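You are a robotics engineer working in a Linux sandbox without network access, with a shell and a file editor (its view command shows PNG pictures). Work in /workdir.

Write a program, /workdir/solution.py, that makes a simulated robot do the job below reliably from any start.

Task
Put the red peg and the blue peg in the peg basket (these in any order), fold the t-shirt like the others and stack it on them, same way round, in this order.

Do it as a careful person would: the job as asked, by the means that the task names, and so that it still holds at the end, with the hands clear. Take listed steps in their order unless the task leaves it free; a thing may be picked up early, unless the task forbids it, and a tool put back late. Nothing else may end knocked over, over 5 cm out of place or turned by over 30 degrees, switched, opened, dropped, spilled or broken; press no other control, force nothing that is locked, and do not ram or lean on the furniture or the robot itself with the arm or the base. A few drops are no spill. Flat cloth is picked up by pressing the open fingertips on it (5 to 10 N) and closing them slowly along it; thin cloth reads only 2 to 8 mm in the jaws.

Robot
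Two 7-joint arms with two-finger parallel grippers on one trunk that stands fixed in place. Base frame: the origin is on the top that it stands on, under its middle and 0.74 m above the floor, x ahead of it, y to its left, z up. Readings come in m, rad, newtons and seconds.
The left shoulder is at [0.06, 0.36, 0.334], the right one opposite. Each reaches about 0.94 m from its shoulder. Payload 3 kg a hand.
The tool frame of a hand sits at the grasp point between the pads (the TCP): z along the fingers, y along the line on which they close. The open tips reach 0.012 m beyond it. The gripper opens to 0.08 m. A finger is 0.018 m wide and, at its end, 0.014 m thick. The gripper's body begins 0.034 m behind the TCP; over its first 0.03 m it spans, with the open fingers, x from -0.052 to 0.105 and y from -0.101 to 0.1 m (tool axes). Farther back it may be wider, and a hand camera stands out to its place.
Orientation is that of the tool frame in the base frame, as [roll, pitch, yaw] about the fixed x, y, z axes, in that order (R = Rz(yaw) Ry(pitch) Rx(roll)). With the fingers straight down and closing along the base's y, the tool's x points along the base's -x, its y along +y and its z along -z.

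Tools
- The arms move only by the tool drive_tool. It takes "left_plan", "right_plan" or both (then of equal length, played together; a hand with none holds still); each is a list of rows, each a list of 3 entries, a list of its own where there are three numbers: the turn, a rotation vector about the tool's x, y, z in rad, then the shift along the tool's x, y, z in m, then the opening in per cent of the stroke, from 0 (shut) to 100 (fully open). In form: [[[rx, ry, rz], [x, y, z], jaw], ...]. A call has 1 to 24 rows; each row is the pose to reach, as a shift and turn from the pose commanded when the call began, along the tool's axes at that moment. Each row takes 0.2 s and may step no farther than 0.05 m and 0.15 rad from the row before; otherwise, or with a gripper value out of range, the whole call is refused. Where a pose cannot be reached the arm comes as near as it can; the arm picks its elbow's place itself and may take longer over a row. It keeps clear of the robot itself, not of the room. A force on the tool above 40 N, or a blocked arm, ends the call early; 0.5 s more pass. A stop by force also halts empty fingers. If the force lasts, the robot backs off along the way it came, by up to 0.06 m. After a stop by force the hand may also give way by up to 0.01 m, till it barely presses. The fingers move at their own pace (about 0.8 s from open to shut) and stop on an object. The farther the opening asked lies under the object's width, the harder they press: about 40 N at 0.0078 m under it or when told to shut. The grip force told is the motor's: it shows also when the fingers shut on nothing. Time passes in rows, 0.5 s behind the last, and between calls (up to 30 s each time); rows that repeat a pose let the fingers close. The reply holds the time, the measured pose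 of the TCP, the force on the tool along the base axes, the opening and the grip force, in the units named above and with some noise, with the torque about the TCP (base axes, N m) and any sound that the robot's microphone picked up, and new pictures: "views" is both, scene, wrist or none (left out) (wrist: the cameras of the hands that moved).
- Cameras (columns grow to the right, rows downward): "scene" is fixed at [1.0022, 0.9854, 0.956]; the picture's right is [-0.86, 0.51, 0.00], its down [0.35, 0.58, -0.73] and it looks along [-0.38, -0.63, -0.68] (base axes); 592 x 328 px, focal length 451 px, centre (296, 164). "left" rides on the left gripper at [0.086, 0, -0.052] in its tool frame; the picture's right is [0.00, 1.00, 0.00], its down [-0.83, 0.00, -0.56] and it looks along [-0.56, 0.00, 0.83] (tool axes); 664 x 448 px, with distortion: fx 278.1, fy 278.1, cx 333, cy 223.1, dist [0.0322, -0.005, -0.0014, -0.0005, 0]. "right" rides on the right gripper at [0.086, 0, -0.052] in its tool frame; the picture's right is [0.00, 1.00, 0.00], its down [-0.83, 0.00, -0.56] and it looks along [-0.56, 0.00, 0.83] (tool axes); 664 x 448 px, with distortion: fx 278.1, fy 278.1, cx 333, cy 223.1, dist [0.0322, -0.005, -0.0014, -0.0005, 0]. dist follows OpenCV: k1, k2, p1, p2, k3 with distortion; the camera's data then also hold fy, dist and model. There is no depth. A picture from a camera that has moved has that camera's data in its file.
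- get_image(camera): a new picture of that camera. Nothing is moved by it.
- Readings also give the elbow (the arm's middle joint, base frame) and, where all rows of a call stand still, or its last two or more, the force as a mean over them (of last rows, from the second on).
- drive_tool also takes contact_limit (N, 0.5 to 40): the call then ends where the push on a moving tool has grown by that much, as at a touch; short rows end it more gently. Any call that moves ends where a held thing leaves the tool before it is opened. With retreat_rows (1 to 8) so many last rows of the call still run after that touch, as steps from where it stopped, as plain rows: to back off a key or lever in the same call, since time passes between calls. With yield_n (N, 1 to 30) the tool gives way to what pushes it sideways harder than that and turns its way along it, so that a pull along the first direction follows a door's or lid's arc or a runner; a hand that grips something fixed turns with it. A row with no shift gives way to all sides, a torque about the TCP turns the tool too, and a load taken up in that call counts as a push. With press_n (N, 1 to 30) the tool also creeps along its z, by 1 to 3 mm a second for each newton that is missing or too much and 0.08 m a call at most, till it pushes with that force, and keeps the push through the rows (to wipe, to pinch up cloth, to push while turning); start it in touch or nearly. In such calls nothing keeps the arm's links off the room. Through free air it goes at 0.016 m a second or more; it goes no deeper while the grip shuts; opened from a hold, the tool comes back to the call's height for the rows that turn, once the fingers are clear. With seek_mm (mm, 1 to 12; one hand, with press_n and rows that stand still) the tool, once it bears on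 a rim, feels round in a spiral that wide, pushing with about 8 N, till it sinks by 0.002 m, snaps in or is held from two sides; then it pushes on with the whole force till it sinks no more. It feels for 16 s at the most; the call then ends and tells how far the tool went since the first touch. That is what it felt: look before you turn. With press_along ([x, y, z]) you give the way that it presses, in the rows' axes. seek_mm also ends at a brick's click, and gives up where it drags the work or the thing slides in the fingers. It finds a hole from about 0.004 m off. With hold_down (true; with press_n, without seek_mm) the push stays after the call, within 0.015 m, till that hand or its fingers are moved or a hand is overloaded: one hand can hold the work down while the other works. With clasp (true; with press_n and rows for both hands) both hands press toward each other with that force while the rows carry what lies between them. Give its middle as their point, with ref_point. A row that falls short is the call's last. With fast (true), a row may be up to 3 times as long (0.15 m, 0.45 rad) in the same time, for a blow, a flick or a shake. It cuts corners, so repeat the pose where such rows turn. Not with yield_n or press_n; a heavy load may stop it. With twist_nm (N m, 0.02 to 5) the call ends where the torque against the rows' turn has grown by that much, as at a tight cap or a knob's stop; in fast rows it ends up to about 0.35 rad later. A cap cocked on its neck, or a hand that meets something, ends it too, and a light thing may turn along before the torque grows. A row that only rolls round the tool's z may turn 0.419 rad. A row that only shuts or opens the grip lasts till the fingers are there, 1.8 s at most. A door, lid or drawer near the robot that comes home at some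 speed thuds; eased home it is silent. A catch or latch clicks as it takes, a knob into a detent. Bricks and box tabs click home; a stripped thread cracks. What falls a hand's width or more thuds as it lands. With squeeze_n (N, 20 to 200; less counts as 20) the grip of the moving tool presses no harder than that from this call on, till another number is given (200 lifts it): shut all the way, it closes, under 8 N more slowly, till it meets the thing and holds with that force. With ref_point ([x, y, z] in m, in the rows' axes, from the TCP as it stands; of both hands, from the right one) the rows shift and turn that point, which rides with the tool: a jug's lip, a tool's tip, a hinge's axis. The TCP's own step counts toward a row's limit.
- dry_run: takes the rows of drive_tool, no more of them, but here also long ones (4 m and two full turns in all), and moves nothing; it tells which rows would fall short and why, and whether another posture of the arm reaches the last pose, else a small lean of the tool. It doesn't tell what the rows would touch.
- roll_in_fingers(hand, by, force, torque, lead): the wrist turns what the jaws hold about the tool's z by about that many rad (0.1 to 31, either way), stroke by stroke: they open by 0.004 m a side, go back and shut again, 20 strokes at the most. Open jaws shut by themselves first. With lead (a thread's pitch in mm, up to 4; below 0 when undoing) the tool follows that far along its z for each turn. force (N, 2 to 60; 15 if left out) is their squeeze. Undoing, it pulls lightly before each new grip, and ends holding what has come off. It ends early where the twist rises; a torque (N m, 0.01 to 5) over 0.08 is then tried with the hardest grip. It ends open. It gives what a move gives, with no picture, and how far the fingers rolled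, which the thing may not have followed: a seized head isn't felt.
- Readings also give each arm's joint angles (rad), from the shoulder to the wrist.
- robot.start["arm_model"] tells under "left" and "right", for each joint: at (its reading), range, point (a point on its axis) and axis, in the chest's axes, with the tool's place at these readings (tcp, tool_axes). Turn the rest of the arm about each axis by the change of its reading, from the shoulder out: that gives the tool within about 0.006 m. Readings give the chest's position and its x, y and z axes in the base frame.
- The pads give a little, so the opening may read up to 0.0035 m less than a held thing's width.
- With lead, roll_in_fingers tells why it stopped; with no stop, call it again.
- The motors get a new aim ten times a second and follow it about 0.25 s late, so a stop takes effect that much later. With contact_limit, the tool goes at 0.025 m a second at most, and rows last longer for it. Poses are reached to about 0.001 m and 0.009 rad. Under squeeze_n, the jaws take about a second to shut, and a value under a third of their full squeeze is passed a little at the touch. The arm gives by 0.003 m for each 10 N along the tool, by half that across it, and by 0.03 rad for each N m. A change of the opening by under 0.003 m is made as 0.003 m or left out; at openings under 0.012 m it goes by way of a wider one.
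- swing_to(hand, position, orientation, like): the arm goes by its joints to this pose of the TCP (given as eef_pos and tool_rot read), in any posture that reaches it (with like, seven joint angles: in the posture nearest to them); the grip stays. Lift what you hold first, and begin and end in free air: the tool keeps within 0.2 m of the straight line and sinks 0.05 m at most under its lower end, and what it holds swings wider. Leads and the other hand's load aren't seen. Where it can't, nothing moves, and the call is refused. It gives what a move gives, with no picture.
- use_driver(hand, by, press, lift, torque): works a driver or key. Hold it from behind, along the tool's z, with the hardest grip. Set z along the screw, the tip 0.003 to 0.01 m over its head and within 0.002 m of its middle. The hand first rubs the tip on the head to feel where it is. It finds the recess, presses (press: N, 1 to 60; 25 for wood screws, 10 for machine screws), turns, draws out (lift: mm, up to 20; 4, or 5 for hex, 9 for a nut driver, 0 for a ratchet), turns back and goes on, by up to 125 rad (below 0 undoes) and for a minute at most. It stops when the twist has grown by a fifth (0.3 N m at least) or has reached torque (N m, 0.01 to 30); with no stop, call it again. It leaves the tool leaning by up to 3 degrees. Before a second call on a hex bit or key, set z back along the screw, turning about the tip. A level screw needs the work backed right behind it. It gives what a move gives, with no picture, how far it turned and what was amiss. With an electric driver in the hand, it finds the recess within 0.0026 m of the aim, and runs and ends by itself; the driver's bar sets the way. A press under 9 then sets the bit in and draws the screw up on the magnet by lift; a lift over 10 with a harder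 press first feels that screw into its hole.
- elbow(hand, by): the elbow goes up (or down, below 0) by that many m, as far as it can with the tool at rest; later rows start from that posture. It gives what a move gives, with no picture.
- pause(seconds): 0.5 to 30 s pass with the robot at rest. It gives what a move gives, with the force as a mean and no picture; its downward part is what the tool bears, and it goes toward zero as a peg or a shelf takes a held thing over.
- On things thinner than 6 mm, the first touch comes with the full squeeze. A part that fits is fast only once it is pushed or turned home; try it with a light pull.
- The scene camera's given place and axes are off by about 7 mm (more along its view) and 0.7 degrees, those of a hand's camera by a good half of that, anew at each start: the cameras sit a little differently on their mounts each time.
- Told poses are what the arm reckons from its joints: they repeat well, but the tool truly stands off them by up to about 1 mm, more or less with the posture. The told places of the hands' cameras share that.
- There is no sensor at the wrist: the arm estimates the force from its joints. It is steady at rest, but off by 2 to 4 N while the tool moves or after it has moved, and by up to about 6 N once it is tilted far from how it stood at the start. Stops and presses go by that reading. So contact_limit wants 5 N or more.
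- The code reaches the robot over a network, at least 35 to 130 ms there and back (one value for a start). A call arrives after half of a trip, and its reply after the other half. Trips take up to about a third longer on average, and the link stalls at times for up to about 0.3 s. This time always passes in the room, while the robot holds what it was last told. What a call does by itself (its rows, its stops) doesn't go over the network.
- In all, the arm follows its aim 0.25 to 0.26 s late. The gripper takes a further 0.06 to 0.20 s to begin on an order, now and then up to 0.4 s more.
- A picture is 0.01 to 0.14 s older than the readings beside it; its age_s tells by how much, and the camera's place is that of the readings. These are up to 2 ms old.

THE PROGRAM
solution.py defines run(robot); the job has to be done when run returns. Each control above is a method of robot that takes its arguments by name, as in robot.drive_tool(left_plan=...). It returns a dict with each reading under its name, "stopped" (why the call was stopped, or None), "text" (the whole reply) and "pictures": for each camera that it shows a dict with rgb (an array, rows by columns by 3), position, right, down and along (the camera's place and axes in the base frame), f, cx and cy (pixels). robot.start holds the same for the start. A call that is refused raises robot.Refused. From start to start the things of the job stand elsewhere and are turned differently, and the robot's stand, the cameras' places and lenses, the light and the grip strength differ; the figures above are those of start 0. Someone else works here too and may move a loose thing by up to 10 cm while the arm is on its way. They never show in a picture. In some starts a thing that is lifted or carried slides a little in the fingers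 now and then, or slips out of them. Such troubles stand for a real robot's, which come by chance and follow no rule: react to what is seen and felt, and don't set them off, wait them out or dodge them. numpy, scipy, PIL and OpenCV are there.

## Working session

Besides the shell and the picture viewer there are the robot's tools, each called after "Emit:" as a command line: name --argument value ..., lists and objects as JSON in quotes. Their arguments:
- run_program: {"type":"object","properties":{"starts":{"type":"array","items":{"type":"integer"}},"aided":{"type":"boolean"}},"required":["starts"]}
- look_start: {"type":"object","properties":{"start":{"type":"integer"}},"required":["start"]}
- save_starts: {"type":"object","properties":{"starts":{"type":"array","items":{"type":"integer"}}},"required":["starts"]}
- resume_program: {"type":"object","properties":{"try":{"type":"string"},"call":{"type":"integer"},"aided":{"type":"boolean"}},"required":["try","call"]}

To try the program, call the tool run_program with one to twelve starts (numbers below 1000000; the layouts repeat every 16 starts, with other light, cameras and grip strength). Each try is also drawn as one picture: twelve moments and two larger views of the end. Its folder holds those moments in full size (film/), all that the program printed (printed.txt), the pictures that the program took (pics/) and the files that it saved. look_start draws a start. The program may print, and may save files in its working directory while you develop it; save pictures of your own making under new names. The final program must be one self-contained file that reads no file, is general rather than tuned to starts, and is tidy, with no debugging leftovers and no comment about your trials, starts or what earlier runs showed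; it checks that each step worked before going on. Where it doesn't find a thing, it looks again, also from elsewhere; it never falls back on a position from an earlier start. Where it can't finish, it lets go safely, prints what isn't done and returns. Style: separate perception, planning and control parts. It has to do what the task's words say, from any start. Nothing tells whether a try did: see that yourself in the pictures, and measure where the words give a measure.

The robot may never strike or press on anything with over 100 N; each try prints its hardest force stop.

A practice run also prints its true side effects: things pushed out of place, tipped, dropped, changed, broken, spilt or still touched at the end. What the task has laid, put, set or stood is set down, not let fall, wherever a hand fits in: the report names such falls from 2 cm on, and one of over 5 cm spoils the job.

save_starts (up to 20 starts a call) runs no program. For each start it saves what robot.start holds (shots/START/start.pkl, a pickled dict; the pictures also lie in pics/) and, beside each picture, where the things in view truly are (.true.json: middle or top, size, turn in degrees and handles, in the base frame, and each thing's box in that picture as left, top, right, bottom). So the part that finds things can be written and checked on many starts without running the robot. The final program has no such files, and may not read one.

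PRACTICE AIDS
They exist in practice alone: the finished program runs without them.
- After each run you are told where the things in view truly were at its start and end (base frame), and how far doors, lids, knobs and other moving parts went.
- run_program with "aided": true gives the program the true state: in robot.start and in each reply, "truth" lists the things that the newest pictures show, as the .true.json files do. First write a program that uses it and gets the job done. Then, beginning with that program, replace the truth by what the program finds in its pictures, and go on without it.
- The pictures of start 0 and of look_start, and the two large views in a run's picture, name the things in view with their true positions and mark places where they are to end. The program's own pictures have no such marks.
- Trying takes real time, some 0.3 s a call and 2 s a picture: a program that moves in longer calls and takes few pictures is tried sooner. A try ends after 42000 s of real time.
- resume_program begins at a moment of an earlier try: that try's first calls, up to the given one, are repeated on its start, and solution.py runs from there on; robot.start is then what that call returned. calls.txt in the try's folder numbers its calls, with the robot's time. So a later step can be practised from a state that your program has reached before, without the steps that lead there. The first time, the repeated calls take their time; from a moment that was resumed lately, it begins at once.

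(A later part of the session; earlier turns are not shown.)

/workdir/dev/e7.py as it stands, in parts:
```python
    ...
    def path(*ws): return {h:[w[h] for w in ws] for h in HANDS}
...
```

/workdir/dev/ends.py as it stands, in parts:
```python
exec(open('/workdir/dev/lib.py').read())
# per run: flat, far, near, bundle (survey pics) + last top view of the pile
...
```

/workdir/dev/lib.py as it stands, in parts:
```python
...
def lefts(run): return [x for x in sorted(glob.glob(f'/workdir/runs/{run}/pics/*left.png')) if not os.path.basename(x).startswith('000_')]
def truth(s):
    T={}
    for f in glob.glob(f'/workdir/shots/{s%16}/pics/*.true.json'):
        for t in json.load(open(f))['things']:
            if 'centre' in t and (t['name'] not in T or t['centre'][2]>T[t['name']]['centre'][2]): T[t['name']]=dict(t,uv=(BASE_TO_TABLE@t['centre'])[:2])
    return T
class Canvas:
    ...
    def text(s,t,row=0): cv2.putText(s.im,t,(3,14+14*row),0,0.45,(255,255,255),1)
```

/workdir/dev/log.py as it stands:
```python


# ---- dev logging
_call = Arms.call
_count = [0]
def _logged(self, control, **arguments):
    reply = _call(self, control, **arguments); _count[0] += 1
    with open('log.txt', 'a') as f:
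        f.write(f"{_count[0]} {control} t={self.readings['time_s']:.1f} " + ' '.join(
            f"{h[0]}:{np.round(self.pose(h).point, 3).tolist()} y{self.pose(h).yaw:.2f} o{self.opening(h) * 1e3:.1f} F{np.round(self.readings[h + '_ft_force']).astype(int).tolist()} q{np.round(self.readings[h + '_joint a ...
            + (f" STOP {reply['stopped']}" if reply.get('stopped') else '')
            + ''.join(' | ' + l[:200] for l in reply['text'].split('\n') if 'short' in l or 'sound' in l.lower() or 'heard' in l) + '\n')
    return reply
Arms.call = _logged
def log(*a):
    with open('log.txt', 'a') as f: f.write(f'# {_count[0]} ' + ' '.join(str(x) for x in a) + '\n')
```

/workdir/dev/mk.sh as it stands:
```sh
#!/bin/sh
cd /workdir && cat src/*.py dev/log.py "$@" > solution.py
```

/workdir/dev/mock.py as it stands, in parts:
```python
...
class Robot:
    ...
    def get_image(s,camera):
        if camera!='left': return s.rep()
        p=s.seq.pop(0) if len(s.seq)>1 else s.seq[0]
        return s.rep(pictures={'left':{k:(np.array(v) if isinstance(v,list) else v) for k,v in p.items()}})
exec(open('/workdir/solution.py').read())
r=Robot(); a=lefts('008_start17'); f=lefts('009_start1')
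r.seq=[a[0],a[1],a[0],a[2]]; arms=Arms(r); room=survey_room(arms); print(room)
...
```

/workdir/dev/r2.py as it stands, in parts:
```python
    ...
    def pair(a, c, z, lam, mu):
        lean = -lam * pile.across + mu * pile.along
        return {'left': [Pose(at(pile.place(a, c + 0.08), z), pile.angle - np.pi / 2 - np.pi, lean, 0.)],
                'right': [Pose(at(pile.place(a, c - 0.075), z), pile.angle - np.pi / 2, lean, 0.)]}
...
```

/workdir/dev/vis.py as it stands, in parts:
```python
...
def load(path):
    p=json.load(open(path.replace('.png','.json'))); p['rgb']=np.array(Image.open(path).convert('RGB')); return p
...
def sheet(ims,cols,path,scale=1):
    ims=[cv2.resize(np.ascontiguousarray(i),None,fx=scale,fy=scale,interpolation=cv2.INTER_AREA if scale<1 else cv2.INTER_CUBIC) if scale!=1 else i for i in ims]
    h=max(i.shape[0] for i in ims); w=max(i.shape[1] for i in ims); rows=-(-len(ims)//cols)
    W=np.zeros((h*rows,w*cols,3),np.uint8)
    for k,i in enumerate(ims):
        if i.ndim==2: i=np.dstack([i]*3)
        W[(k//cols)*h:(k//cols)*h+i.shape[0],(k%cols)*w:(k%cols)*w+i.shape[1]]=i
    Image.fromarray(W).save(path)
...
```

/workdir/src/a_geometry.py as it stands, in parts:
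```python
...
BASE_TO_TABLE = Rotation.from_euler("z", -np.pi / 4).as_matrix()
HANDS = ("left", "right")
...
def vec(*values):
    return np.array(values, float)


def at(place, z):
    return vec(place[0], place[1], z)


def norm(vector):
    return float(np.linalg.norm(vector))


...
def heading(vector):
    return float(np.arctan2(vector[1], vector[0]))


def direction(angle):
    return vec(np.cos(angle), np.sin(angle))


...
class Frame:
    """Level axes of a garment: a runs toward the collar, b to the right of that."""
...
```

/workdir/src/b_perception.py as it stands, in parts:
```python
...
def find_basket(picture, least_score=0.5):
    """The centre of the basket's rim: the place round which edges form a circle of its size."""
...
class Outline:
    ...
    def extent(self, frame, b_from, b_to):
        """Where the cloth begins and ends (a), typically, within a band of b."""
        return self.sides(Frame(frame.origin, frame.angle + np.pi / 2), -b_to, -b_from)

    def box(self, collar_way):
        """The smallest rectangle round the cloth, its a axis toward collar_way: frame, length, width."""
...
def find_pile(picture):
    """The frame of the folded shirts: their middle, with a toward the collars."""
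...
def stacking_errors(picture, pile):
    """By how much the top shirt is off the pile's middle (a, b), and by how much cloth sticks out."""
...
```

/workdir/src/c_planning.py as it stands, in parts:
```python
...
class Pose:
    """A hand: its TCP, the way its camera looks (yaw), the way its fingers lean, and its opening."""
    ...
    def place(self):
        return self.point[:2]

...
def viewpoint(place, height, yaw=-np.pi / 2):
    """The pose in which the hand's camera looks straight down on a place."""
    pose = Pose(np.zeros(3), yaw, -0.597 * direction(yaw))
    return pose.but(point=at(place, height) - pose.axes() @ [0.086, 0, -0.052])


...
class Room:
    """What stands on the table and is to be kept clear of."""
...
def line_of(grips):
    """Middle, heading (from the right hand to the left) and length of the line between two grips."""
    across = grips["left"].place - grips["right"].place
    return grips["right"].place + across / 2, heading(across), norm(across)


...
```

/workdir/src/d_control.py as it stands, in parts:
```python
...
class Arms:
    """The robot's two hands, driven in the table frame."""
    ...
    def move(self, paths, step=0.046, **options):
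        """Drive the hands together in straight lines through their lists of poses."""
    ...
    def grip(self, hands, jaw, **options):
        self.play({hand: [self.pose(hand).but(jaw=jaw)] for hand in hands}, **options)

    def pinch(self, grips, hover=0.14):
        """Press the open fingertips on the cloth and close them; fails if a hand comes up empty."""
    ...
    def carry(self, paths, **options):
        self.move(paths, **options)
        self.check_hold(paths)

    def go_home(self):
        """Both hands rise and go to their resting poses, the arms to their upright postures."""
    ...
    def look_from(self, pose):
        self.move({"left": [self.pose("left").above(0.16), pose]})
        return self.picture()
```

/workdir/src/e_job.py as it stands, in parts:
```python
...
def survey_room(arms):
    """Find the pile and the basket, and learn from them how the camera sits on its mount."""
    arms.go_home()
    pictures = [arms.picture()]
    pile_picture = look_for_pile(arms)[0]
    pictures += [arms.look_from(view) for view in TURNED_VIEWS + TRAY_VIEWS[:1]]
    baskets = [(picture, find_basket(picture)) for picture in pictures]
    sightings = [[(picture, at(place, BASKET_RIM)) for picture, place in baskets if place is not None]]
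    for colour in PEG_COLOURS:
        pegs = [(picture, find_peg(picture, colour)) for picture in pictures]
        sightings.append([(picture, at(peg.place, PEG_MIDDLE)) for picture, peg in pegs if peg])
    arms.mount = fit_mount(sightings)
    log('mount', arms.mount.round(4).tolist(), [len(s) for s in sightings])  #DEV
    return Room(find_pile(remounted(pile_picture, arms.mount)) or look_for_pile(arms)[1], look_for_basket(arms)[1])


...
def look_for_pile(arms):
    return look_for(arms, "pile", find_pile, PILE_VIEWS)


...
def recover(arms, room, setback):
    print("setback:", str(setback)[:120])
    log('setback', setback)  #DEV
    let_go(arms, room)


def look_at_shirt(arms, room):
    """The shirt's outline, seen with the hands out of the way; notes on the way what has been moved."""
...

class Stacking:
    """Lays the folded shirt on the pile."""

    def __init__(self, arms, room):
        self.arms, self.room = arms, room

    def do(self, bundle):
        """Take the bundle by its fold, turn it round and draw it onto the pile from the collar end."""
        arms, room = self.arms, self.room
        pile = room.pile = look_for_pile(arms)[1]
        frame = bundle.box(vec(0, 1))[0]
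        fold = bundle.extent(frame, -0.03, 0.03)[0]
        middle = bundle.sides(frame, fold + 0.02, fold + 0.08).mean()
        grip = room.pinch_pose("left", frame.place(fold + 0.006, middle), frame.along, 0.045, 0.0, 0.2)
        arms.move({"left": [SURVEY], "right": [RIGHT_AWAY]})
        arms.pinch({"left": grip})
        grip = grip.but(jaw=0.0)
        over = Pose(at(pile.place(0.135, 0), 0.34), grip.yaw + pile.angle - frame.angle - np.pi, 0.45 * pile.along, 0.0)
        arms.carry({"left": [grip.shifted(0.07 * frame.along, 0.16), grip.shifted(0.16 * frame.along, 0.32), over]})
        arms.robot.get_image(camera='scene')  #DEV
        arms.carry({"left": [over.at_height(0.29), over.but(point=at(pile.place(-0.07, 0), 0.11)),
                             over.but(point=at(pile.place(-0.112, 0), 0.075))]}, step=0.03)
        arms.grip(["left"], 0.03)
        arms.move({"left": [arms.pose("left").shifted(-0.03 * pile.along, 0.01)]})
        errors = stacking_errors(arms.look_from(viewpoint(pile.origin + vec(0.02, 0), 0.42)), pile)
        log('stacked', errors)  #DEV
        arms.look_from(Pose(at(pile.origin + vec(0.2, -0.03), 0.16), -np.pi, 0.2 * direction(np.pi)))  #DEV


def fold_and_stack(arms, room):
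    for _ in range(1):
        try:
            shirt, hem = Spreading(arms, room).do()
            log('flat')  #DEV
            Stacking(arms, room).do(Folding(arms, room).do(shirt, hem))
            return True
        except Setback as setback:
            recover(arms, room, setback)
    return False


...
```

View /workdir/view/a.png

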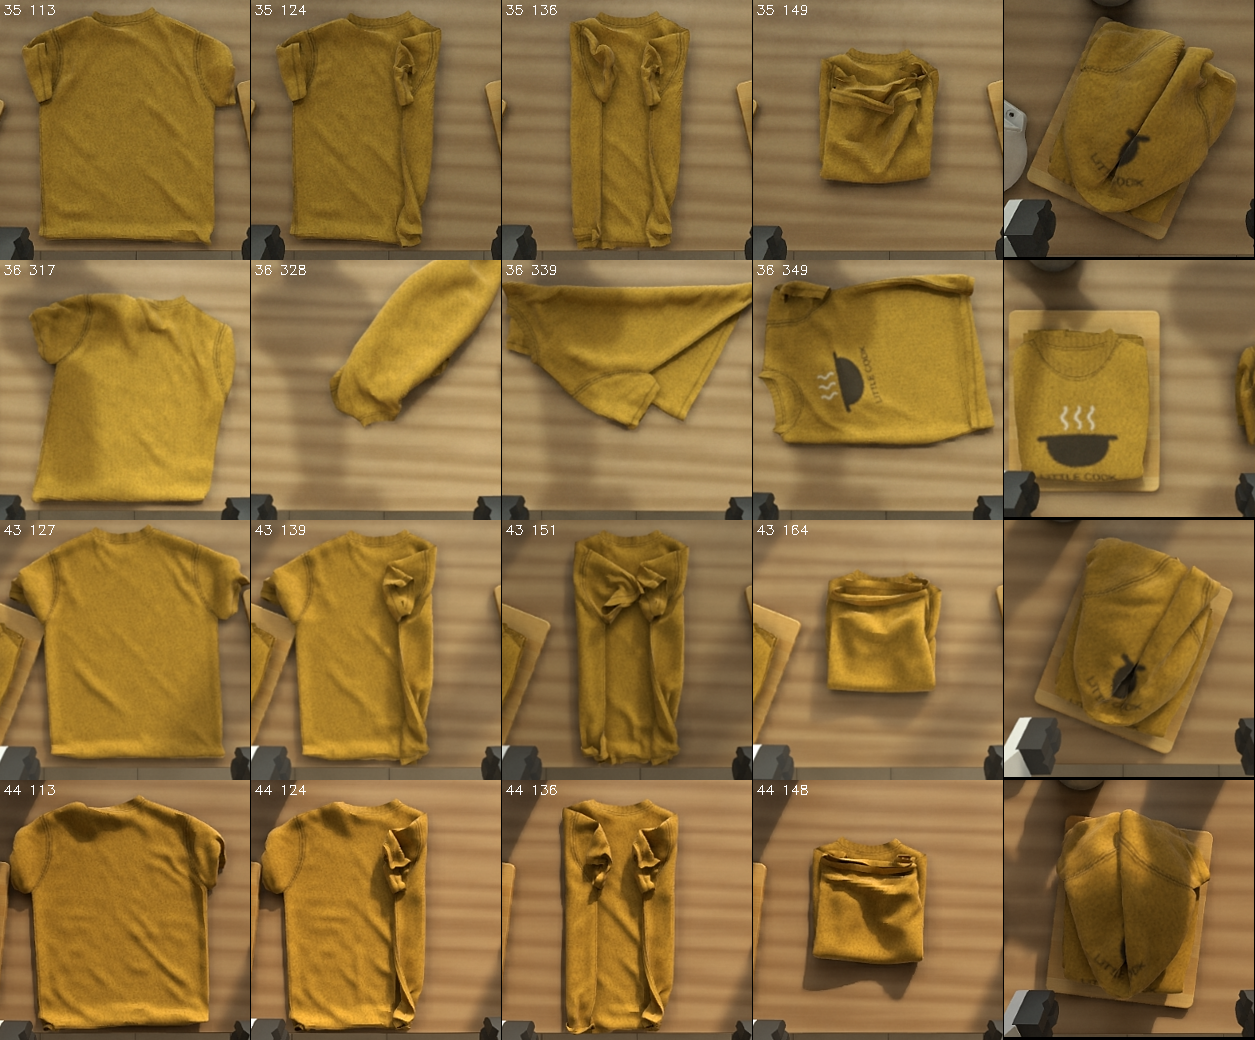

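View /workdir/runs/013_start43/film/10_310s.png

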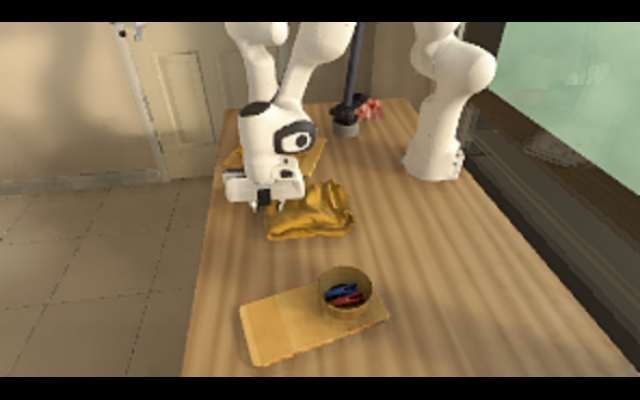

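```bash
cd /workdir && grep -h "mount\|Room" runs/013_start{35,44,36}/log.txt | cut -c1-220; cat > /tmp/l.py <<'E'
exec(open('/workdir/dev/lib.py').read())
for s in range(16):
    T=truth(s)
    if s==0: print({k:list(v.keys()) for k,v in T.items()})
    print(s,' '.join(f"{k[:9]}:{v['uv'].round(2).tolist()}" for k,v in T.items() if any(w in k for w in ('folded','basket','tray','peg','stack','pile'))).replace(', ',','))
E
python /tmp/l.py | cut -c1-420
```

```text
# 10 mount [-0.0028, 0.004, 0.0026, -0.0022, 0.0022, -0.0006] [4, 4, 4]
# 12 Room(pile=Frame(origin=array([ 0.03835067, -0.25854975]), angle=np.float64(1.1043243539496146)), basket=array([ 0.7506974 , -0.18730139]))
# 10 mount [-0.0016, -0.0023, -0.004, 0.0001, 0.0053, 0.0005] [4, 4, 4]
# 12 Room(pile=Frame(origin=array([ 0.0835245 , -0.26228046]), angle=np.float64(1.4601394534990684)), basket=array([ 0.81496719, -0.18226769]))
# 10 mount [0.0024, 0.0001, -0.0027, -0.0045, 0.0057, -0.0096] [4, 4, 4]
# 12 Room(pile=Frame(origin=array([ 0.06094917, -0.27199608]), angle=np.float64(1.570885733748515)), basket=array([ 0.79173947, -0.21630812]))
{'red peg': ['name', 'centre', 'size', 'yaw', 'tilt', 'foot_top_z', 'box', 'uv'], 'blue peg': ['name', 'centre', 'size', 'yaw', 'tilt', 'foot_top_z', 'box', 'uv'], 'yellow t-shirt': ['name', 'centre', 'corners', 'top_z', 'own_corners', 'lies_open', 'neck', 'box', 'uv'], 'peg basket': ['name', 'centre', 'size', 'yaw', 'tilt', 'foot_top_z', 'box', 'uv']}
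0 red peg:[0.74,-0.32] blue peg:[0.8,-0.33] peg baske:[0.81,-0.19]
1 red peg:[0.76,-0.33] blue peg:[0.82,-0.32] peg baske:[0.77,-0.18]
2 red peg:[0.8,-0.35] blue peg:[0.86,-0.34] peg baske:[0.82,-0.2]
3 red peg:[0.75,-0.33] blue peg:[0.81,-0.32] peg baske:[0.75,-0.19] peg board:[0.76,-0.25]
4 red peg:[0.81,-0.36] blue peg:[0.86,-0.34] peg baske:[0.79,-0.22] peg board:[0.81,-0.28]
5 red peg:[0.77,-0.35] blue peg:[0.83,-0.33] peg baske:[0.75,-0.21] peg board:[0.77,-0.27]
6 red peg:[0.8,-0.32] blue peg:[0.85,-0.31] peg baske:[0.8,-0.18] peg board:[0.81,-0.24]
7 red peg:[0.75,-0.35] blue peg:[0.81,-0.35] peg baske:[0.75,-0.21] peg board:[0.76,-0.28]
8 red peg:[0.79,-0.34] blue peg:[0.84,-0.31] peg baske:[0.76,-0.2]
9 red peg:[0.74,-0.32] blue peg:[0.79,-0.33] folded ye:[0.1,-0.24] peg baske:[0.8,-0.19]
10 red peg:[0.74,-0.34] blue peg:[0.8,-0.35] peg baske:[0.8,-0.2]
11 red peg:[0.77,-0.31] blue peg:[0.83,-0.29] folded ye:[0.12,-0.27] peg baske:[0.76,-0.16]
12 red peg:[0.79,-0.32] blue peg:[0.85,-0.32] peg baske:[0.82,-0.18]
13 red peg:[0.75,-0.35] blue peg:[0.81,-0.36] peg baske:[0.8,-0.21]
14 red peg:[0.78,-0.35] blue peg:[0.84,-0.34] peg baske:[0.79,-0.2] peg board:[0.8,-0.27]
15 red peg:[0.8,-0.31] blue peg:[0.86,-0.3] peg baske:[0.8,-0.17]
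```

```bash
cd /workdir && grep "^119 \|^108 " runs/013_start{35,44}/calls.txt; python - <<'E'
import re
p='src/c_planning.py'; s=open(p).read()
s+='''def pair_at(middle, angle, span, z, splay=0.0, lean=(0.0, 0.0), jaw=0.0):
    """Both hands, their cameras outward, at the ends of a line that heads from the right one to the left."""
    way = direction(angle)
    return {"left": Pose(at(middle + span / 2 * way, z), angle - np.pi, vec(*lean) - splay * way, jaw),
            "right": Pose(at(middle - span / 2 * way, z), angle, vec(*lean) + splay * way, jaw)}


def paths_through(pairs):
    return {hand: [pair[hand] for pair in pairs] for hand in HANDS}


def fold_ends(bundle, frame):
    """The places to pinch at both ends of the bundle's fold, the one on the frame's left first."""
    fold = bundle.extent(frame, -0.05, 0.05)[0]
    sides = bundle.sides(frame, fold + 0.025, fold + 0.07)
    reach = max(np.ptp(sides) / 2 - 0.025, 0.075)
    return [frame.place(bundle.extent(frame, b - 0.008, b + 0.008)[0] + 0.005, b)
            for b in (sides.mean() - reach, sides.mean() + reach)]


def pinch_pair(right, left, splay):
    return pair_at((left + right) / 2, heading(left - right), norm(left - right), 0.0125 + 0.006 * splay, splay, jaw=0.04)


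'''
open(p,'w').write(s)
p='src/e_job.py'; s=open(p).read()
a=s.index('class Stacking:'); b=s.index('def fold_and_stack')
s=s[:a]+'''class Stacking:
    """Turns the folded shirt face up and lays it on the pile.

    Two hands carry it by its fold. They cannot turn it by half a turn in one go, so they set it
    down askew and change places.
    """

    ASKEW, SPLAY = -0.7, 0.2
    RELAY = vec(0.44, -0.275)

    def __init__(self, arms, room):
        self.arms, self.room = arms, room

    def do(self, bundle):
        arms, room = self.arms, self.room
        self.set_askew(bundle)
        room.pile = look_for_pile(arms)[1]
        self.lay_on_pile(look_at_shirt(arms, room))
        errors = stacking_errors(arms.look_from(viewpoint(room.pile.origin + vec(0.02, 0), 0.42)), room.pile)
        log('stacked', errors)  #DEV
        arms.look_from(Pose(at(room.pile.origin + vec(0.2, -0.03), 0.16), -np.pi, 0.2 * direction(np.pi)))  #DEV

    def set_askew(self, bundle):
        arms = self.arms
        grips = pinch_pair(*fold_ends(bundle, bundle.box(vec(0, 1))[0]), 0.0)
        arms.pinch(grips)
        middle, angle, span = line_of(grips)
        along = direction(self.ASKEW + np.pi / 2)
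        if V['slide']:  #DEV
            stations = [(middle, angle, 0.035), (self.RELAY + 0.01 * along, self.ASKEW, 0.035), (self.RELAY, self.ASKEW, 0.02)]  #DEV
        else:  #DEV
            stations = [(middle + vec(0.02, 0.08), angle, 0.17), (self.RELAY + 0.23 * along, self.ASKEW / 2, 0.28),
                        (self.RELAY + 0.24 * along, self.ASKEW, 0.25), (self.RELAY + 0.04 * along, self.ASKEW, 0.06),
                        (self.RELAY, self.ASKEW, 0.02)]
        pairs = [pair_at(place, turn, span, z, self.SPLAY * turn / self.ASKEW) for place, turn, z in stations]
        arms.carry(paths_through(pairs), step=0.03)
        arms.grip(HANDS, 0.016)

    def lay_on_pile(self, bundle):
        arms, pile = self.arms, self.room.pile
        frame = bundle.box(direction(self.ASKEW + np.pi / 2))[0]
        log('askew', bundle.box(frame.along))  #DEV
        grips = pinch_pair(*reversed(fold_ends(bundle, frame)), self.SPLAY)
        middle, angle, span = line_of(grips)
        arms.move(paths_through([pair_at(middle, 1.0, 0.3, 0.2, self.SPLAY, jaw=0.04)]))
        arms.pinch(grips)
        level = pile.angle - np.pi / 2
        lean = -V['lam'] * pile.across + V['mu'] * pile.along
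        arms.carry(paths_through([pair_at(middle + 0.06 * frame.along, angle, span, 0.16, self.SPLAY),
                                  pair_at(middle + 0.11 * frame.along, angle, span, 0.3, self.SPLAY),
                                  pair_at(vec(0.42, -0.22), 1.5, span, 0.34),
                                  pair_at(vec(0.33, -0.22), 0.7, span, 0.34, lean=lean / 3)]), step=0.035)
        arms.robot.get_image(camera='scene')  #DEV
        arms.carry(paths_through([pair_at(pile.place(0.08, 0.12), level + 0.2, span, 0.34, lean=0.8 * lean)]
                                 + [pair_at(pile.place(a, 0), level, span, z, lean=lean)
                                    for a, z in ((0.115, 0.33), (0.115, 0.3), (0.02, 0.2), (-0.07, 0.11), (-0.112, 0.075))]),
                   step=0.03)
        arms.robot.get_image(camera='scene')  #DEV
        arms.grip(HANDS, 0.016)
        arms.move(paths_through([pair_at(pile.place(-0.135, 0.012), level, span, 0.11, lean=lean, jaw=0.016),
                                 pair_at(pile.place(-0.16, 0.06), level, span, 0.2, lean=lean, jaw=0.016)]), step=0.03)
        arms.go_home()


'''+s[b:]
open(p,'w').write(s)
E
cat > dev/r3.py <<'E'
ROOMS = {43: ([-0.0015, 0.002, -0.0067, -0.0103, -0.0044, 0.0068], (0.12008, -0.26916), 1.17776, (0.7644, -0.1609)),
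         35: ([-0.0028, 0.004, 0.0026, -0.0022, 0.0022, -0.0006], (0.03835, -0.25855), 1.10432, (0.7507, -0.1873)),
         44: ([-0.0016, -0.0023, -0.004, 0.0001, 0.0053, 0.0005], (0.08352, -0.26228), 1.46014, (0.815, -0.1823)),
         36: ([0.0024, 0.0001, -0.0027, -0.0045, 0.0057, -0.0096], (0.06095, -0.272), 1.57089, (0.7917, -0.2163))}
V = dict(slide=True, lam=0.45, mu=0.4)
def resumed(robot):
    arms = Arms(robot); pic = robot.start['pictures']['left']; pile = find_pile(pic); basket = find_basket(pic)
    key = min(ROOMS, key=lambda k: (norm(basket - ROOMS[k][3]) if basket is not None else 0) + (norm(pile.origin - ROOMS[k][1]) if pile else 0))
    m, o, a, b = ROOMS[key]; arms.mount = np.array(m); log('resumed', key)
    return key, arms, Room(Frame(vec(*o), a), vec(*b))
def run(robot):
    key, arms, room = resumed(robot)
    V.update({43: dict(slide=True), 44: dict(slide=False), 35: dict(slide=True, lam=0.65)}[key])
    try: Stacking(arms, room).do(look_at_shirt(arms, room))
    except Setback as s:
        arms.robot.get_image(camera='scene'); recover(arms, room, s); look_at_shirt(arms, room)
E
sh dev/mk.sh dev/r3.py
cat > /tmp/m.py <<'E'
src=open('/workdir/dev/mock.py').read()
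exec(src[:src.index("r=Robot()")])
for run_,n in (('013_start43','164'),('013_start44','148'),('013_start35','149')):
    r=Robot(); p=load(glob.glob(f'/workdir/runs/{run_}/pics/{n}_left.png')[0]); p={k:(np.array(v) if isinstance(v,list) else v) for k,v in p.items()}
    r.start['pictures']={'left':p}; r.seq=[p]; run(r)
os.system('grep "^#" log.txt | cut -c1-200')
E
python /tmp/m.py
```

```text
runs/013_start35/calls.txt:108 218.5 s get_image
runs/013_start35/calls.txt:119 247.7 s get_image
runs/013_start44/calls.txt:108 225.9 s get_image
runs/013_start44/calls.txt:119 250.4 s get_image
# 0 resumed 43
# 13 askew (Frame(origin=array([ 0.45301646, -0.19020747]), angle=np.float64(1.5102641399559946)), np.float64(0.23679196442364875), np.float64(0.22437674637760174))
# 28 stacked (array([ 0.00112718, -0.00200755]), np.float64(0.0019602518485295622))
# 30 resumed 44
# 44 askew (Frame(origin=array([ 0.43032119, -0.20212865]), angle=np.float64(1.5290893599114925)), np.float64(0.24953735108620367), np.float64(0.22412445366375366))
# 59 stacked (array([0.00223754, 0.00284614]), np.float64(0.006098589461422749))
# 61 resumed 35
# 74 askew (Frame(origin=array([ 0.44809115, -0.19891253]), angle=np.float64(1.5399758298155186)), np.float64(0.26030958991846764), np.float64(0.23105341446843075))
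# 99 stacked None
```

Emit:
resume_program --try "013_start43" --call 130

```text
start 43: the program ran to its end; ended at 333 s after 17 calls; force stops 0; side effects: none; picture: runs/015_start43/film.png
truly, at the start (base frame, m): red peg middle [0.762, 0.33, 0.018], turned 55.0 degrees; peg basket top [0.654, 0.427, 0.015], turned -120.0 degrees; blue peg middle [0.792, 0.382, 0.018], turned 64.0 degrees; yellow t-shirt middle [0.473, 0.121, 0.035], its own corners (two of the hem, then the upper outer ends) [[0.419, 0.181, 0.002], [0.486, 0.141, 0.001], [0.415, 0.04, 0.001], [0.482, 0.216, 0.003]], the middle of its top edge [0.5, 0.019, 0.002], 17% lying open; peg basket middle [0.654, 0.427, 0.033], turned -120.0 degrees; folded yellow t-shirt middle [0.275, -0.106, 0.041], turned 24.0 degrees; peg board middle [0.712, 0.393, 0.005], turned 60.0 degrees; folded yellow t-shirt middle [0.266, -0.101, 0.02], turned 22.0 degrees
truly, at the end (base frame, m): red peg middle [0.658, 0.443, 0.023], turned 57.0 degrees; peg basket top [0.651, 0.433, 0.015], turned -121.0 degrees; blue peg middle [0.645, 0.422, 0.023], turned 54.0 degrees; yellow t-shirt middle [0.496, 0.204, 0.012], its own corners (two of the hem, then the upper outer ends) [[0.563, 0.317, 0.022], [0.404, 0.293, 0.01], [0.507, 0.216, 0.015], [0.536, 0.233, 0.011]], the middle of its top edge [0.472, 0.324, 0.002], 29% lying open; folded yellow t-shirt middle [0.275, -0.106, 0.041], turned 24.0 degrees; folded yellow t-shirt middle [0.266, -0.101, 0.02], turned 22.0 degrees; shirt board middle [0.27, -0.103, 0.005], turned 23.0 degrees
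setback: the left hand fell short of its goal
```

Emit:
resume_program --try "013_start44" --call 119

```text
start 44: the program ran to its end; ended at 284 s after 18 calls; force stops 1, the hardest at 40 N; side effects: tee is still touched; picture: runs/016_start44/film.png
truly, at the start (base frame, m): red peg middle [0.786, 0.327, 0.018], turned 41.0 degrees; peg basket top [0.705, 0.448, 0.015], turned -134.0 degrees; blue peg middle [0.828, 0.37, 0.018], turned 50.0 degrees; yellow t-shirt middle [0.458, 0.105, 0.037], its own corners (two of the hem, then the upper outer ends) [[0.419, 0.048, 0.002], [0.429, 0.1, 0.002], [0.529, 0.189, 0.001], [0.493, 0.05, 0.005]], the middle of its top edge [0.487, 0.124, 0.058], 17% lying open; peg basket middle [0.705, 0.448, 0.033], turned -134.0 degrees
truly, at the end (base frame, m): red peg middle [0.714, 0.456, 0.023], turned 43.0 degrees; peg basket top [0.705, 0.45, 0.015], turned -135.0 degrees; blue peg middle [0.698, 0.442, 0.023], turned 43.0 degrees; yellow t-shirt middle [0.498, 0.209, 0.014], its own corners (two of the hem, then the upper outer ends) [[0.581, 0.313, 0.01], [0.425, 0.294, 0.019], [0.442, 0.22, 0.018], [0.545, 0.236, 0.022]], the middle of its top edge [0.482, 0.311, 0.002], 27% lying open; folded yellow t-shirt middle [0.246, -0.127, 0.041], turned 39.0 degrees; shirt board middle [0.241, -0.124, 0.005], turned 38.0 degrees; folded yellow t-shirt middle [0.241, -0.119, 0.02], turned 37.0 degrees
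setback: stopped in row 12 (left hand): the arm was blocked (arm near the other arm); the commanded pose is now the measured one
```

```bash
cd /workdir; cut -c1-330 runs/015_start43/log.txt | tail -14; cut -c1-330 runs/016_start44/log.txt | tail -12; python - <<'E'
exec(open('/workdir/dev/lib.py').read())
out=[]
for d in ('015_start43','016_start44'):
    for f in lefts(d):
        p=load(f); e=BASE_TO_TABLE@p['position']
        if abs(e[0]-0.46)<0.02:
            c=Canvas(p,box=(0.25,0.75,-0.45,0.05),res=0.0016); c.text(d+os.path.basename(f)); out.append(c.im)
sheet(out,3,'/workdir/view/a.png')
E
```

```text
4 drive_tool t=305.2 l:[0.528,-0.301,0.025] y-3.16 o40.0 F[2,1,2] q[-0.2,0.7,0.5,2.1,-0.7,0.5,-1.6] r:[0.366,-0.298,0.025] y-0.02 o40.0 F[0,0,3] q[0.7,0.6,0.0,2.1,-0.1,0.4,0.1]
5 drive_tool t=306.3 l:[0.528,-0.302,0.02] y-3.16 o40.4 F[-2,2,10] q[-0.2,0.7,0.5,2.1,-0.7,0.5,-1.5] r:[0.367,-0.298,0.021] y-0.01 o39.8 F[-2,-2,12] q[0.7,0.6,0.1,2.1,-0.1,0.4,0.1]
6 drive_tool t=307.7 l:[0.528,-0.303,0.021] y-3.16 o5.6 F[-1,0,9] q[-0.2,0.7,0.5,2.1,-0.7,0.5,-1.5] r:[0.367,-0.298,0.021] y-0.02 o5.8 F[-1,2,11] q[0.7,0.6,0.0,2.1,-0.1,0.4,0.1]
7 drive_tool t=310.0 l:[0.502,-0.326,0.021] y-3.84 o5.0 F[0,4,10] q[-0.3,0.9,0.7,1.9,-0.6,0.8,-2.3] r:[0.379,-0.222,0.021] y-0.70 o5.2 F[0,2,10] q[1.2,0.7,-0.2,2.1,-0.0,0.3,0.9]
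8 drive_tool t=312.5 l:[0.502,-0.326,0.024] y-3.84 o16.0 F[-1,0,1] q[-0.3,0.9,0.7,1.9,-0.6,0.8,-2.3] r:[0.38,-0.22,0.024] y-0.70 o16.0 F[2,0,2] q[1.2,0.7,-0.3,2.1,-0.0,0.3,0.9]
9 drive_tool t=317.9 l:[0.192,-0.295,0.326] y-1.88 o80.0 F[-1,-1,4] q[-0.1,0.6,1.3,1.7,-0.3,1.8,0.2] r:[0.38,-0.221,0.024] y-0.70 o16.0 F[-1,0,1] q[1.2,0.7,-0.3,2.1,-0.0,0.3,0.9] | left hand out of reach, approached as far as the arm can: row 19 (row 19: the arm would meet the other arm; short by 0.011 m and 0.07 rad)
# 9 setback the left hand fell short of its goal
10 drive_tool t=319.3 l:[0.192,-0.295,0.326] y-1.89 o80.0 F[0,-1,4] q[-0.1,0.6,1.3,1.7,-0.3,1.8,0.2] r:[0.38,-0.221,0.024] y-0.70 o40.0 F[-1,0,1] q[1.2,0.7,-0.3,2.1,-0.0,0.3,0.9]
11 drive_tool t=321.8 l:[0.239,-0.299,0.349] y-1.83 o80.0 F[-3,0,3] q[-0.2,0.6,1.3,1.7,-0.3,1.8,0.2] r:[0.345,-0.268,0.15] y-0.71 o80.0 F[0,1,2] q[1.8,0.5,-0.9,2.3,0.5,0.5,0.5] | right hand out of reach, approached as far as the arm can: row 5 (row 5: the arm would meet the other arm; short by 0.031 m and 0.017 rad)
12 drive_tool t=322.7 l:[0.239,-0.299,0.349] y-1.83 o80.0 F[-2,1,3] q[-0.2,0.6,1.3,1.7,-0.3,1.8,0.2] r:[0.345,-0.268,0.15] y-0.71 o80.0 F[0,1,2] q[1.8,0.5,-0.9,2.3,0.5,0.5,0.5] | right hand out of reach, approached as far as the arm can: row 1 (row 1: the arm would meet the other arm; short by 0.025 m and 0.0 rad)
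13 swing_to t=328.4 l:[0.238,-0.298,0.349] y-1.83 o80.0 F[-3,0,4] q[-0.2,0.6,1.3,1.7,-0.3,1.8,0.2] r:[0.1,-0.6,0.3] y-0.79 o80.0 F[1,2,1] q[0.0,-0.3,0.0,2.5,0.0,1.0,0.0]
14 drive_tool t=330.4 l:[0.461,-0.312,0.459] y-1.57 o80.0 F[-2,1,1] q[-0.1,0.6,1.1,1.1,-0.5,2.3,0.0] r:[0.1,-0.6,0.3] y-0.79 o80.0 F[-1,2,2] q[0.0,-0.3,0.0,2.5,0.0,1.0,0.0]
15 swing_to t=332.8 l:[0.46,-0.312,0.458] y-1.57 o80.0 F[-2,2,1] q[0.4,0.4,0.2,1.1,-0.2,2.2,-0.2] r:[0.1,-0.6,0.3] y-0.79 o80.0 F[-1,2,1] q[0.0,-0.3,0.0,2.5,0.0,1.0,0.0]
16 get_image t=332.8 l:[0.46,-0.312,0.458] y-1.57 o80.0 F[-2,2,1] q[0.4,0.4,0.2,1.1,-0.2,2.2,-0.2] r:[0.1,-0.6,0.3] y-0.79 o80.0 F[-1,2,1] q[0.0,-0.3,0.0,2.5,0.0,1.0,0.0]
7 drive_tool t=264.9 l:[0.662,-0.131,0.266] y-3.60 o5.3 F[1,0,0] q[-1.5,0.9,1.7,2.1,-0.8,1.4,-2.2] r:[0.519,-0.06,0.265] y-0.46 o6.0 F[2,1,0] q[1.1,0.7,0.0,1.2,-0.1,1.2,0.8]
8 drive_tool t=268.3 l:[0.503,-0.327,0.021] y-3.83 o5.0 F[-1,3,11] q[-0.6,1.2,1.1,1.9,-1.1,1.1,-2.0] r:[0.379,-0.222,0.021] y-0.70 o6.3 F[0,4,12] q[1.1,0.7,-0.2,2.1,-0.2,0.3,1.1]
9 drive_tool t=270.7 l:[0.502,-0.329,0.023] y-3.83 o16.0 F[1,-1,4] q[-0.6,1.2,1.1,1.9,-1.1,1.1,-2.0] r:[0.379,-0.222,0.023] y-0.70 o16.0 F[2,0,0] q[1.1,0.6,-0.1,2.1,-0.2,0.3,1.1]
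10 drive_tool t=273.5 l:[0.368,-0.311,0.23] y-2.98 o79.8 F[1,2,0] q[-0.5,0.7,1.3,2.0,-0.6,1.4,-1.1] r:[0.379,-0.222,0.024] y-0.70 o16.0 F[1,1,1] q[1.1,0.6,-0.1,2.1,-0.2,0.3,1.1] STOP stopped in row 12 (left hand): the arm was blocked (arm near the other arm); the commanded pose is now the measured one
# 10 setback stopped in row 12 (left hand): the arm was blocked (arm near the other arm); the commanded pose is now the measured one
11 drive_tool t=274.6 l:[0.369,-0.311,0.23] y-2.98 o79.8 F[1,1,1] q[-0.5,0.7,1.3,2.0,-0.6,1.4,-1.1] r:[0.379,-0.222,0.024] y-0.70 o40.0 F[1,1,0] q[1.1,0.6,-0.1,2.1,-0.2,0.3,1.1]
12 drive_tool t=275.4 l:[0.369,-0.311,0.23] y-2.99 o79.8 F[1,1,1] q[-0.5,0.7,1.3,2.0,-0.6,1.4,-1.1] r:[0.379,-0.222,0.038] y-0.70 o40.0 F[2,1,1] q[1.1,0.6,-0.1,2.1,-0.2,0.3,1.1] | right hand out of reach, approached as far as the arm can: row 1 (row 1: the arm would meet the other arm; short by 0.024 m and 0.0 rad)
13 drive_tool t=276.7 l:[0.369,-0.311,0.23] y-2.99 o79.8 F[1,1,1] q[-0.5,0.7,1.3,2.0,-0.6,1.4,-1.1] r:[0.379,-0.223,0.038] y-0.70 o80.0 F[2,1,1] q[1.1,0.6,-0.1,2.1,-0.2,0.3,1.1] | right hand out of reach, approached as far as the arm can: row 1 (row 1: the arm would meet the other arm; short by 0.041 m and 0.0 rad)
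14 swing_to t=278.2 l:[0.369,-0.311,0.23] y-2.99 o79.8 F[1,1,1] q[-0.5,0.7,1.3,2.0,-0.6,1.4,-1.1] r:[0.367,-0.212,0.022] y-0.90 o80.0 F[2,1,2] q[1.1,0.6,-0.1,2.2,-0.1,0.1,1.1] STOP stopped (right hand): the force on the tool passed its limit at 40 N (the readings are from after the stop); the commanded pose is now the measured o
15 drive_tool t=281.4 l:[0.46,-0.312,0.459] y-1.57 o79.8 F[2,3,-1] q[-0.1,0.6,0.9,1.1,-0.5,2.2,-0.0] r:[0.367,-0.212,0.022] y-0.90 o80.0 F[2,1,2] q[1.1,0.6,-0.1,2.2,-0.1,0.1,1.1]
16 swing_to t=283.4 l:[0.46,-0.312,0.459] y-1.57 o79.8 F[0,2,-1] q[0.4,0.4,0.2,1.1,-0.2,2.2,-0.2] r:[0.367,-0.212,0.022] y-0.90 o80.0 F[2,0,2] q[1.1,0.6,-0.1,2.2,-0.1,0.1,1.1]
17 get_image t=283.4 l:[0.46,-0.312,0.459] y-1.57 o79.8 F[0,2,-1] q[0.4,0.4,0.2,1.1,-0.2,2.2,-0.2] r:[0.367,-0.212,0.022] y-0.90 o80.0 F[2,0,2] q[1.1,0.6,-0.1,2.2,-0.1,0.1,1.1]
```

View /workdir/view/a.png

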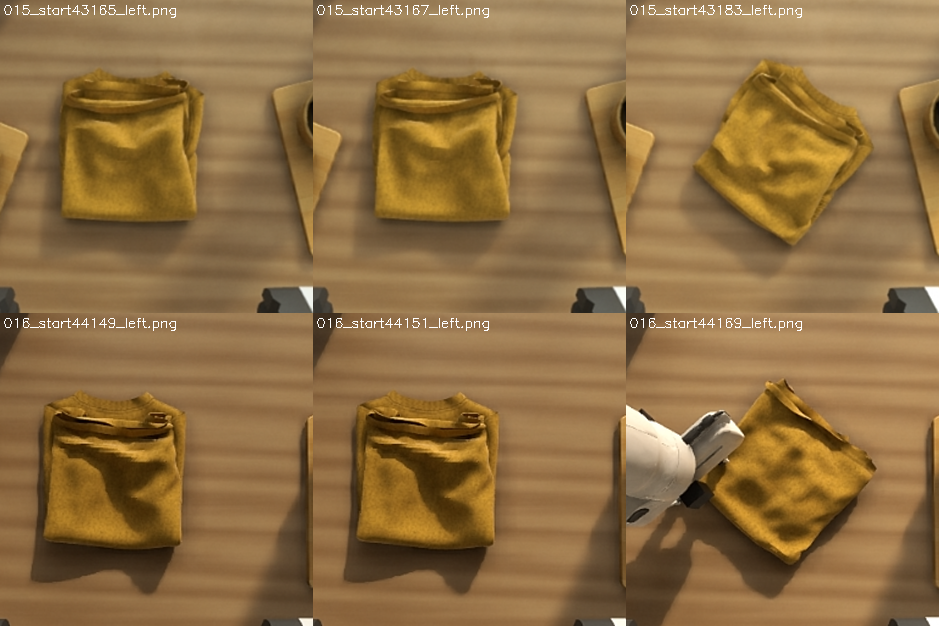

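```bash
cd /workdir && python - <<'E'
p='src/e_job.py'; s=open(p).read()
s=s.replace('''        self.set_askew(bundle)
        room.pile = look_for_pile(arms)[1]
        self.lay_on_pile(look_at_shirt(arms, room))
''','''        room.pile = look_for_pile(arms)[1]
        arms.go_home()
        self.set_askew(bundle)
        self.lay_on_pile(look_at_shirt(arms, room))
''')
open(p,'w').write(s)
E
sh dev/mk.sh dev/r3.py; python /tmp/m.py | head -3
```

```text
# 0 resumed 43
# 14 askew (Frame(origin=array([ 0.45301646, -0.19020747]), angle=np.float64(1.5102641399559946)), np.float64(0.23679196442364875), np.float64(0.22437674637760174))
# 29 stacked (array([ 0.00112718, -0.00200755]), np.float64(0.0019602518485295622))
```

Emit:
resume_program --try "013_start43" --call 130

```text
start 43: the program ran to its end; ended at 359 s after 29 calls; force stops 0; side effects: none; picture: runs/017_start43/film.png
truly, at the start (base frame, m): red peg middle [0.762, 0.33, 0.018], turned 55.0 degrees; peg basket top [0.654, 0.427, 0.015], turned -120.0 degrees; blue peg middle [0.792, 0.382, 0.018], turned 64.0 degrees; yellow t-shirt middle [0.473, 0.121, 0.035], its own corners (two of the hem, then the upper outer ends) [[0.419, 0.181, 0.002], [0.486, 0.141, 0.001], [0.415, 0.04, 0.001], [0.482, 0.216, 0.003]], the middle of its top edge [0.5, 0.019, 0.002], 17% lying open; peg basket middle [0.654, 0.427, 0.033], turned -120.0 degrees; folded yellow t-shirt middle [0.275, -0.106, 0.041], turned 24.0 degrees; peg board middle [0.712, 0.393, 0.005], turned 60.0 degrees; folded yellow t-shirt middle [0.266, -0.101, 0.02], turned 22.0 degrees
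truly, at the end (base frame, m): red peg middle [0.658, 0.443, 0.023], turned 57.0 degrees; peg basket top [0.651, 0.433, 0.015], turned -121.0 degrees; blue peg middle [0.645, 0.422, 0.023], turned 54.0 degrees; yellow t-shirt middle [0.474, 0.169, 0.028], its own corners (two of the hem, then the upper outer ends) [[0.554, 0.27, 0.002], [0.416, 0.247, 0.005], [0.471, 0.162, 0.012], [0.533, 0.204, 0.008]], the middle of its top edge [0.46, 0.205, 0.002], 16% lying open; folded yellow t-shirt middle [0.275, -0.106, 0.041], turned 24.0 degrees; folded yellow t-shirt middle [0.266, -0.101, 0.02], turned 22.0 degrees; shirt board middle [0.27, -0.103, 0.005], turned 23.0 degrees
setback: the left hand fell short of its goal
```

Emit:
resume_program --try "013_start44" --call 119

```text
start 44: the program ran to its end; ended at 304 s after 24 calls; force stops 0; side effects: none; picture: runs/018_start44/film.png
truly, at the start (base frame, m): red peg middle [0.786, 0.327, 0.018], turned 41.0 degrees; peg basket top [0.705, 0.448, 0.015], turned -134.0 degrees; blue peg middle [0.828, 0.37, 0.018], turned 50.0 degrees; yellow t-shirt middle [0.458, 0.105, 0.037], its own corners (two of the hem, then the upper outer ends) [[0.419, 0.048, 0.002], [0.429, 0.1, 0.002], [0.529, 0.189, 0.001], [0.493, 0.05, 0.005]], the middle of its top edge [0.487, 0.124, 0.058], 17% lying open; peg basket middle [0.705, 0.448, 0.033], turned -134.0 degrees
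truly, at the end (base frame, m): red peg middle [0.714, 0.456, 0.023], turned 43.0 degrees; peg basket top [0.705, 0.45, 0.015], turned -135.0 degrees; blue peg middle [0.698, 0.442, 0.023], turned 43.0 degrees; yellow t-shirt middle [0.497, 0.205, 0.014], its own corners (two of the hem, then the upper outer ends) [[0.583, 0.321, 0.002], [0.42, 0.298, 0.012], [0.44, 0.214, 0.022], [0.535, 0.258, 0.024]], the middle of its top edge [0.484, 0.317, 0.002], 28% lying open; folded yellow t-shirt middle [0.246, -0.127, 0.041], turned 39.0 degrees; folded yellow t-shirt middle [0.241, -0.119, 0.02], turned 37.0 degrees
setback: the left hand fell short of its goal
```

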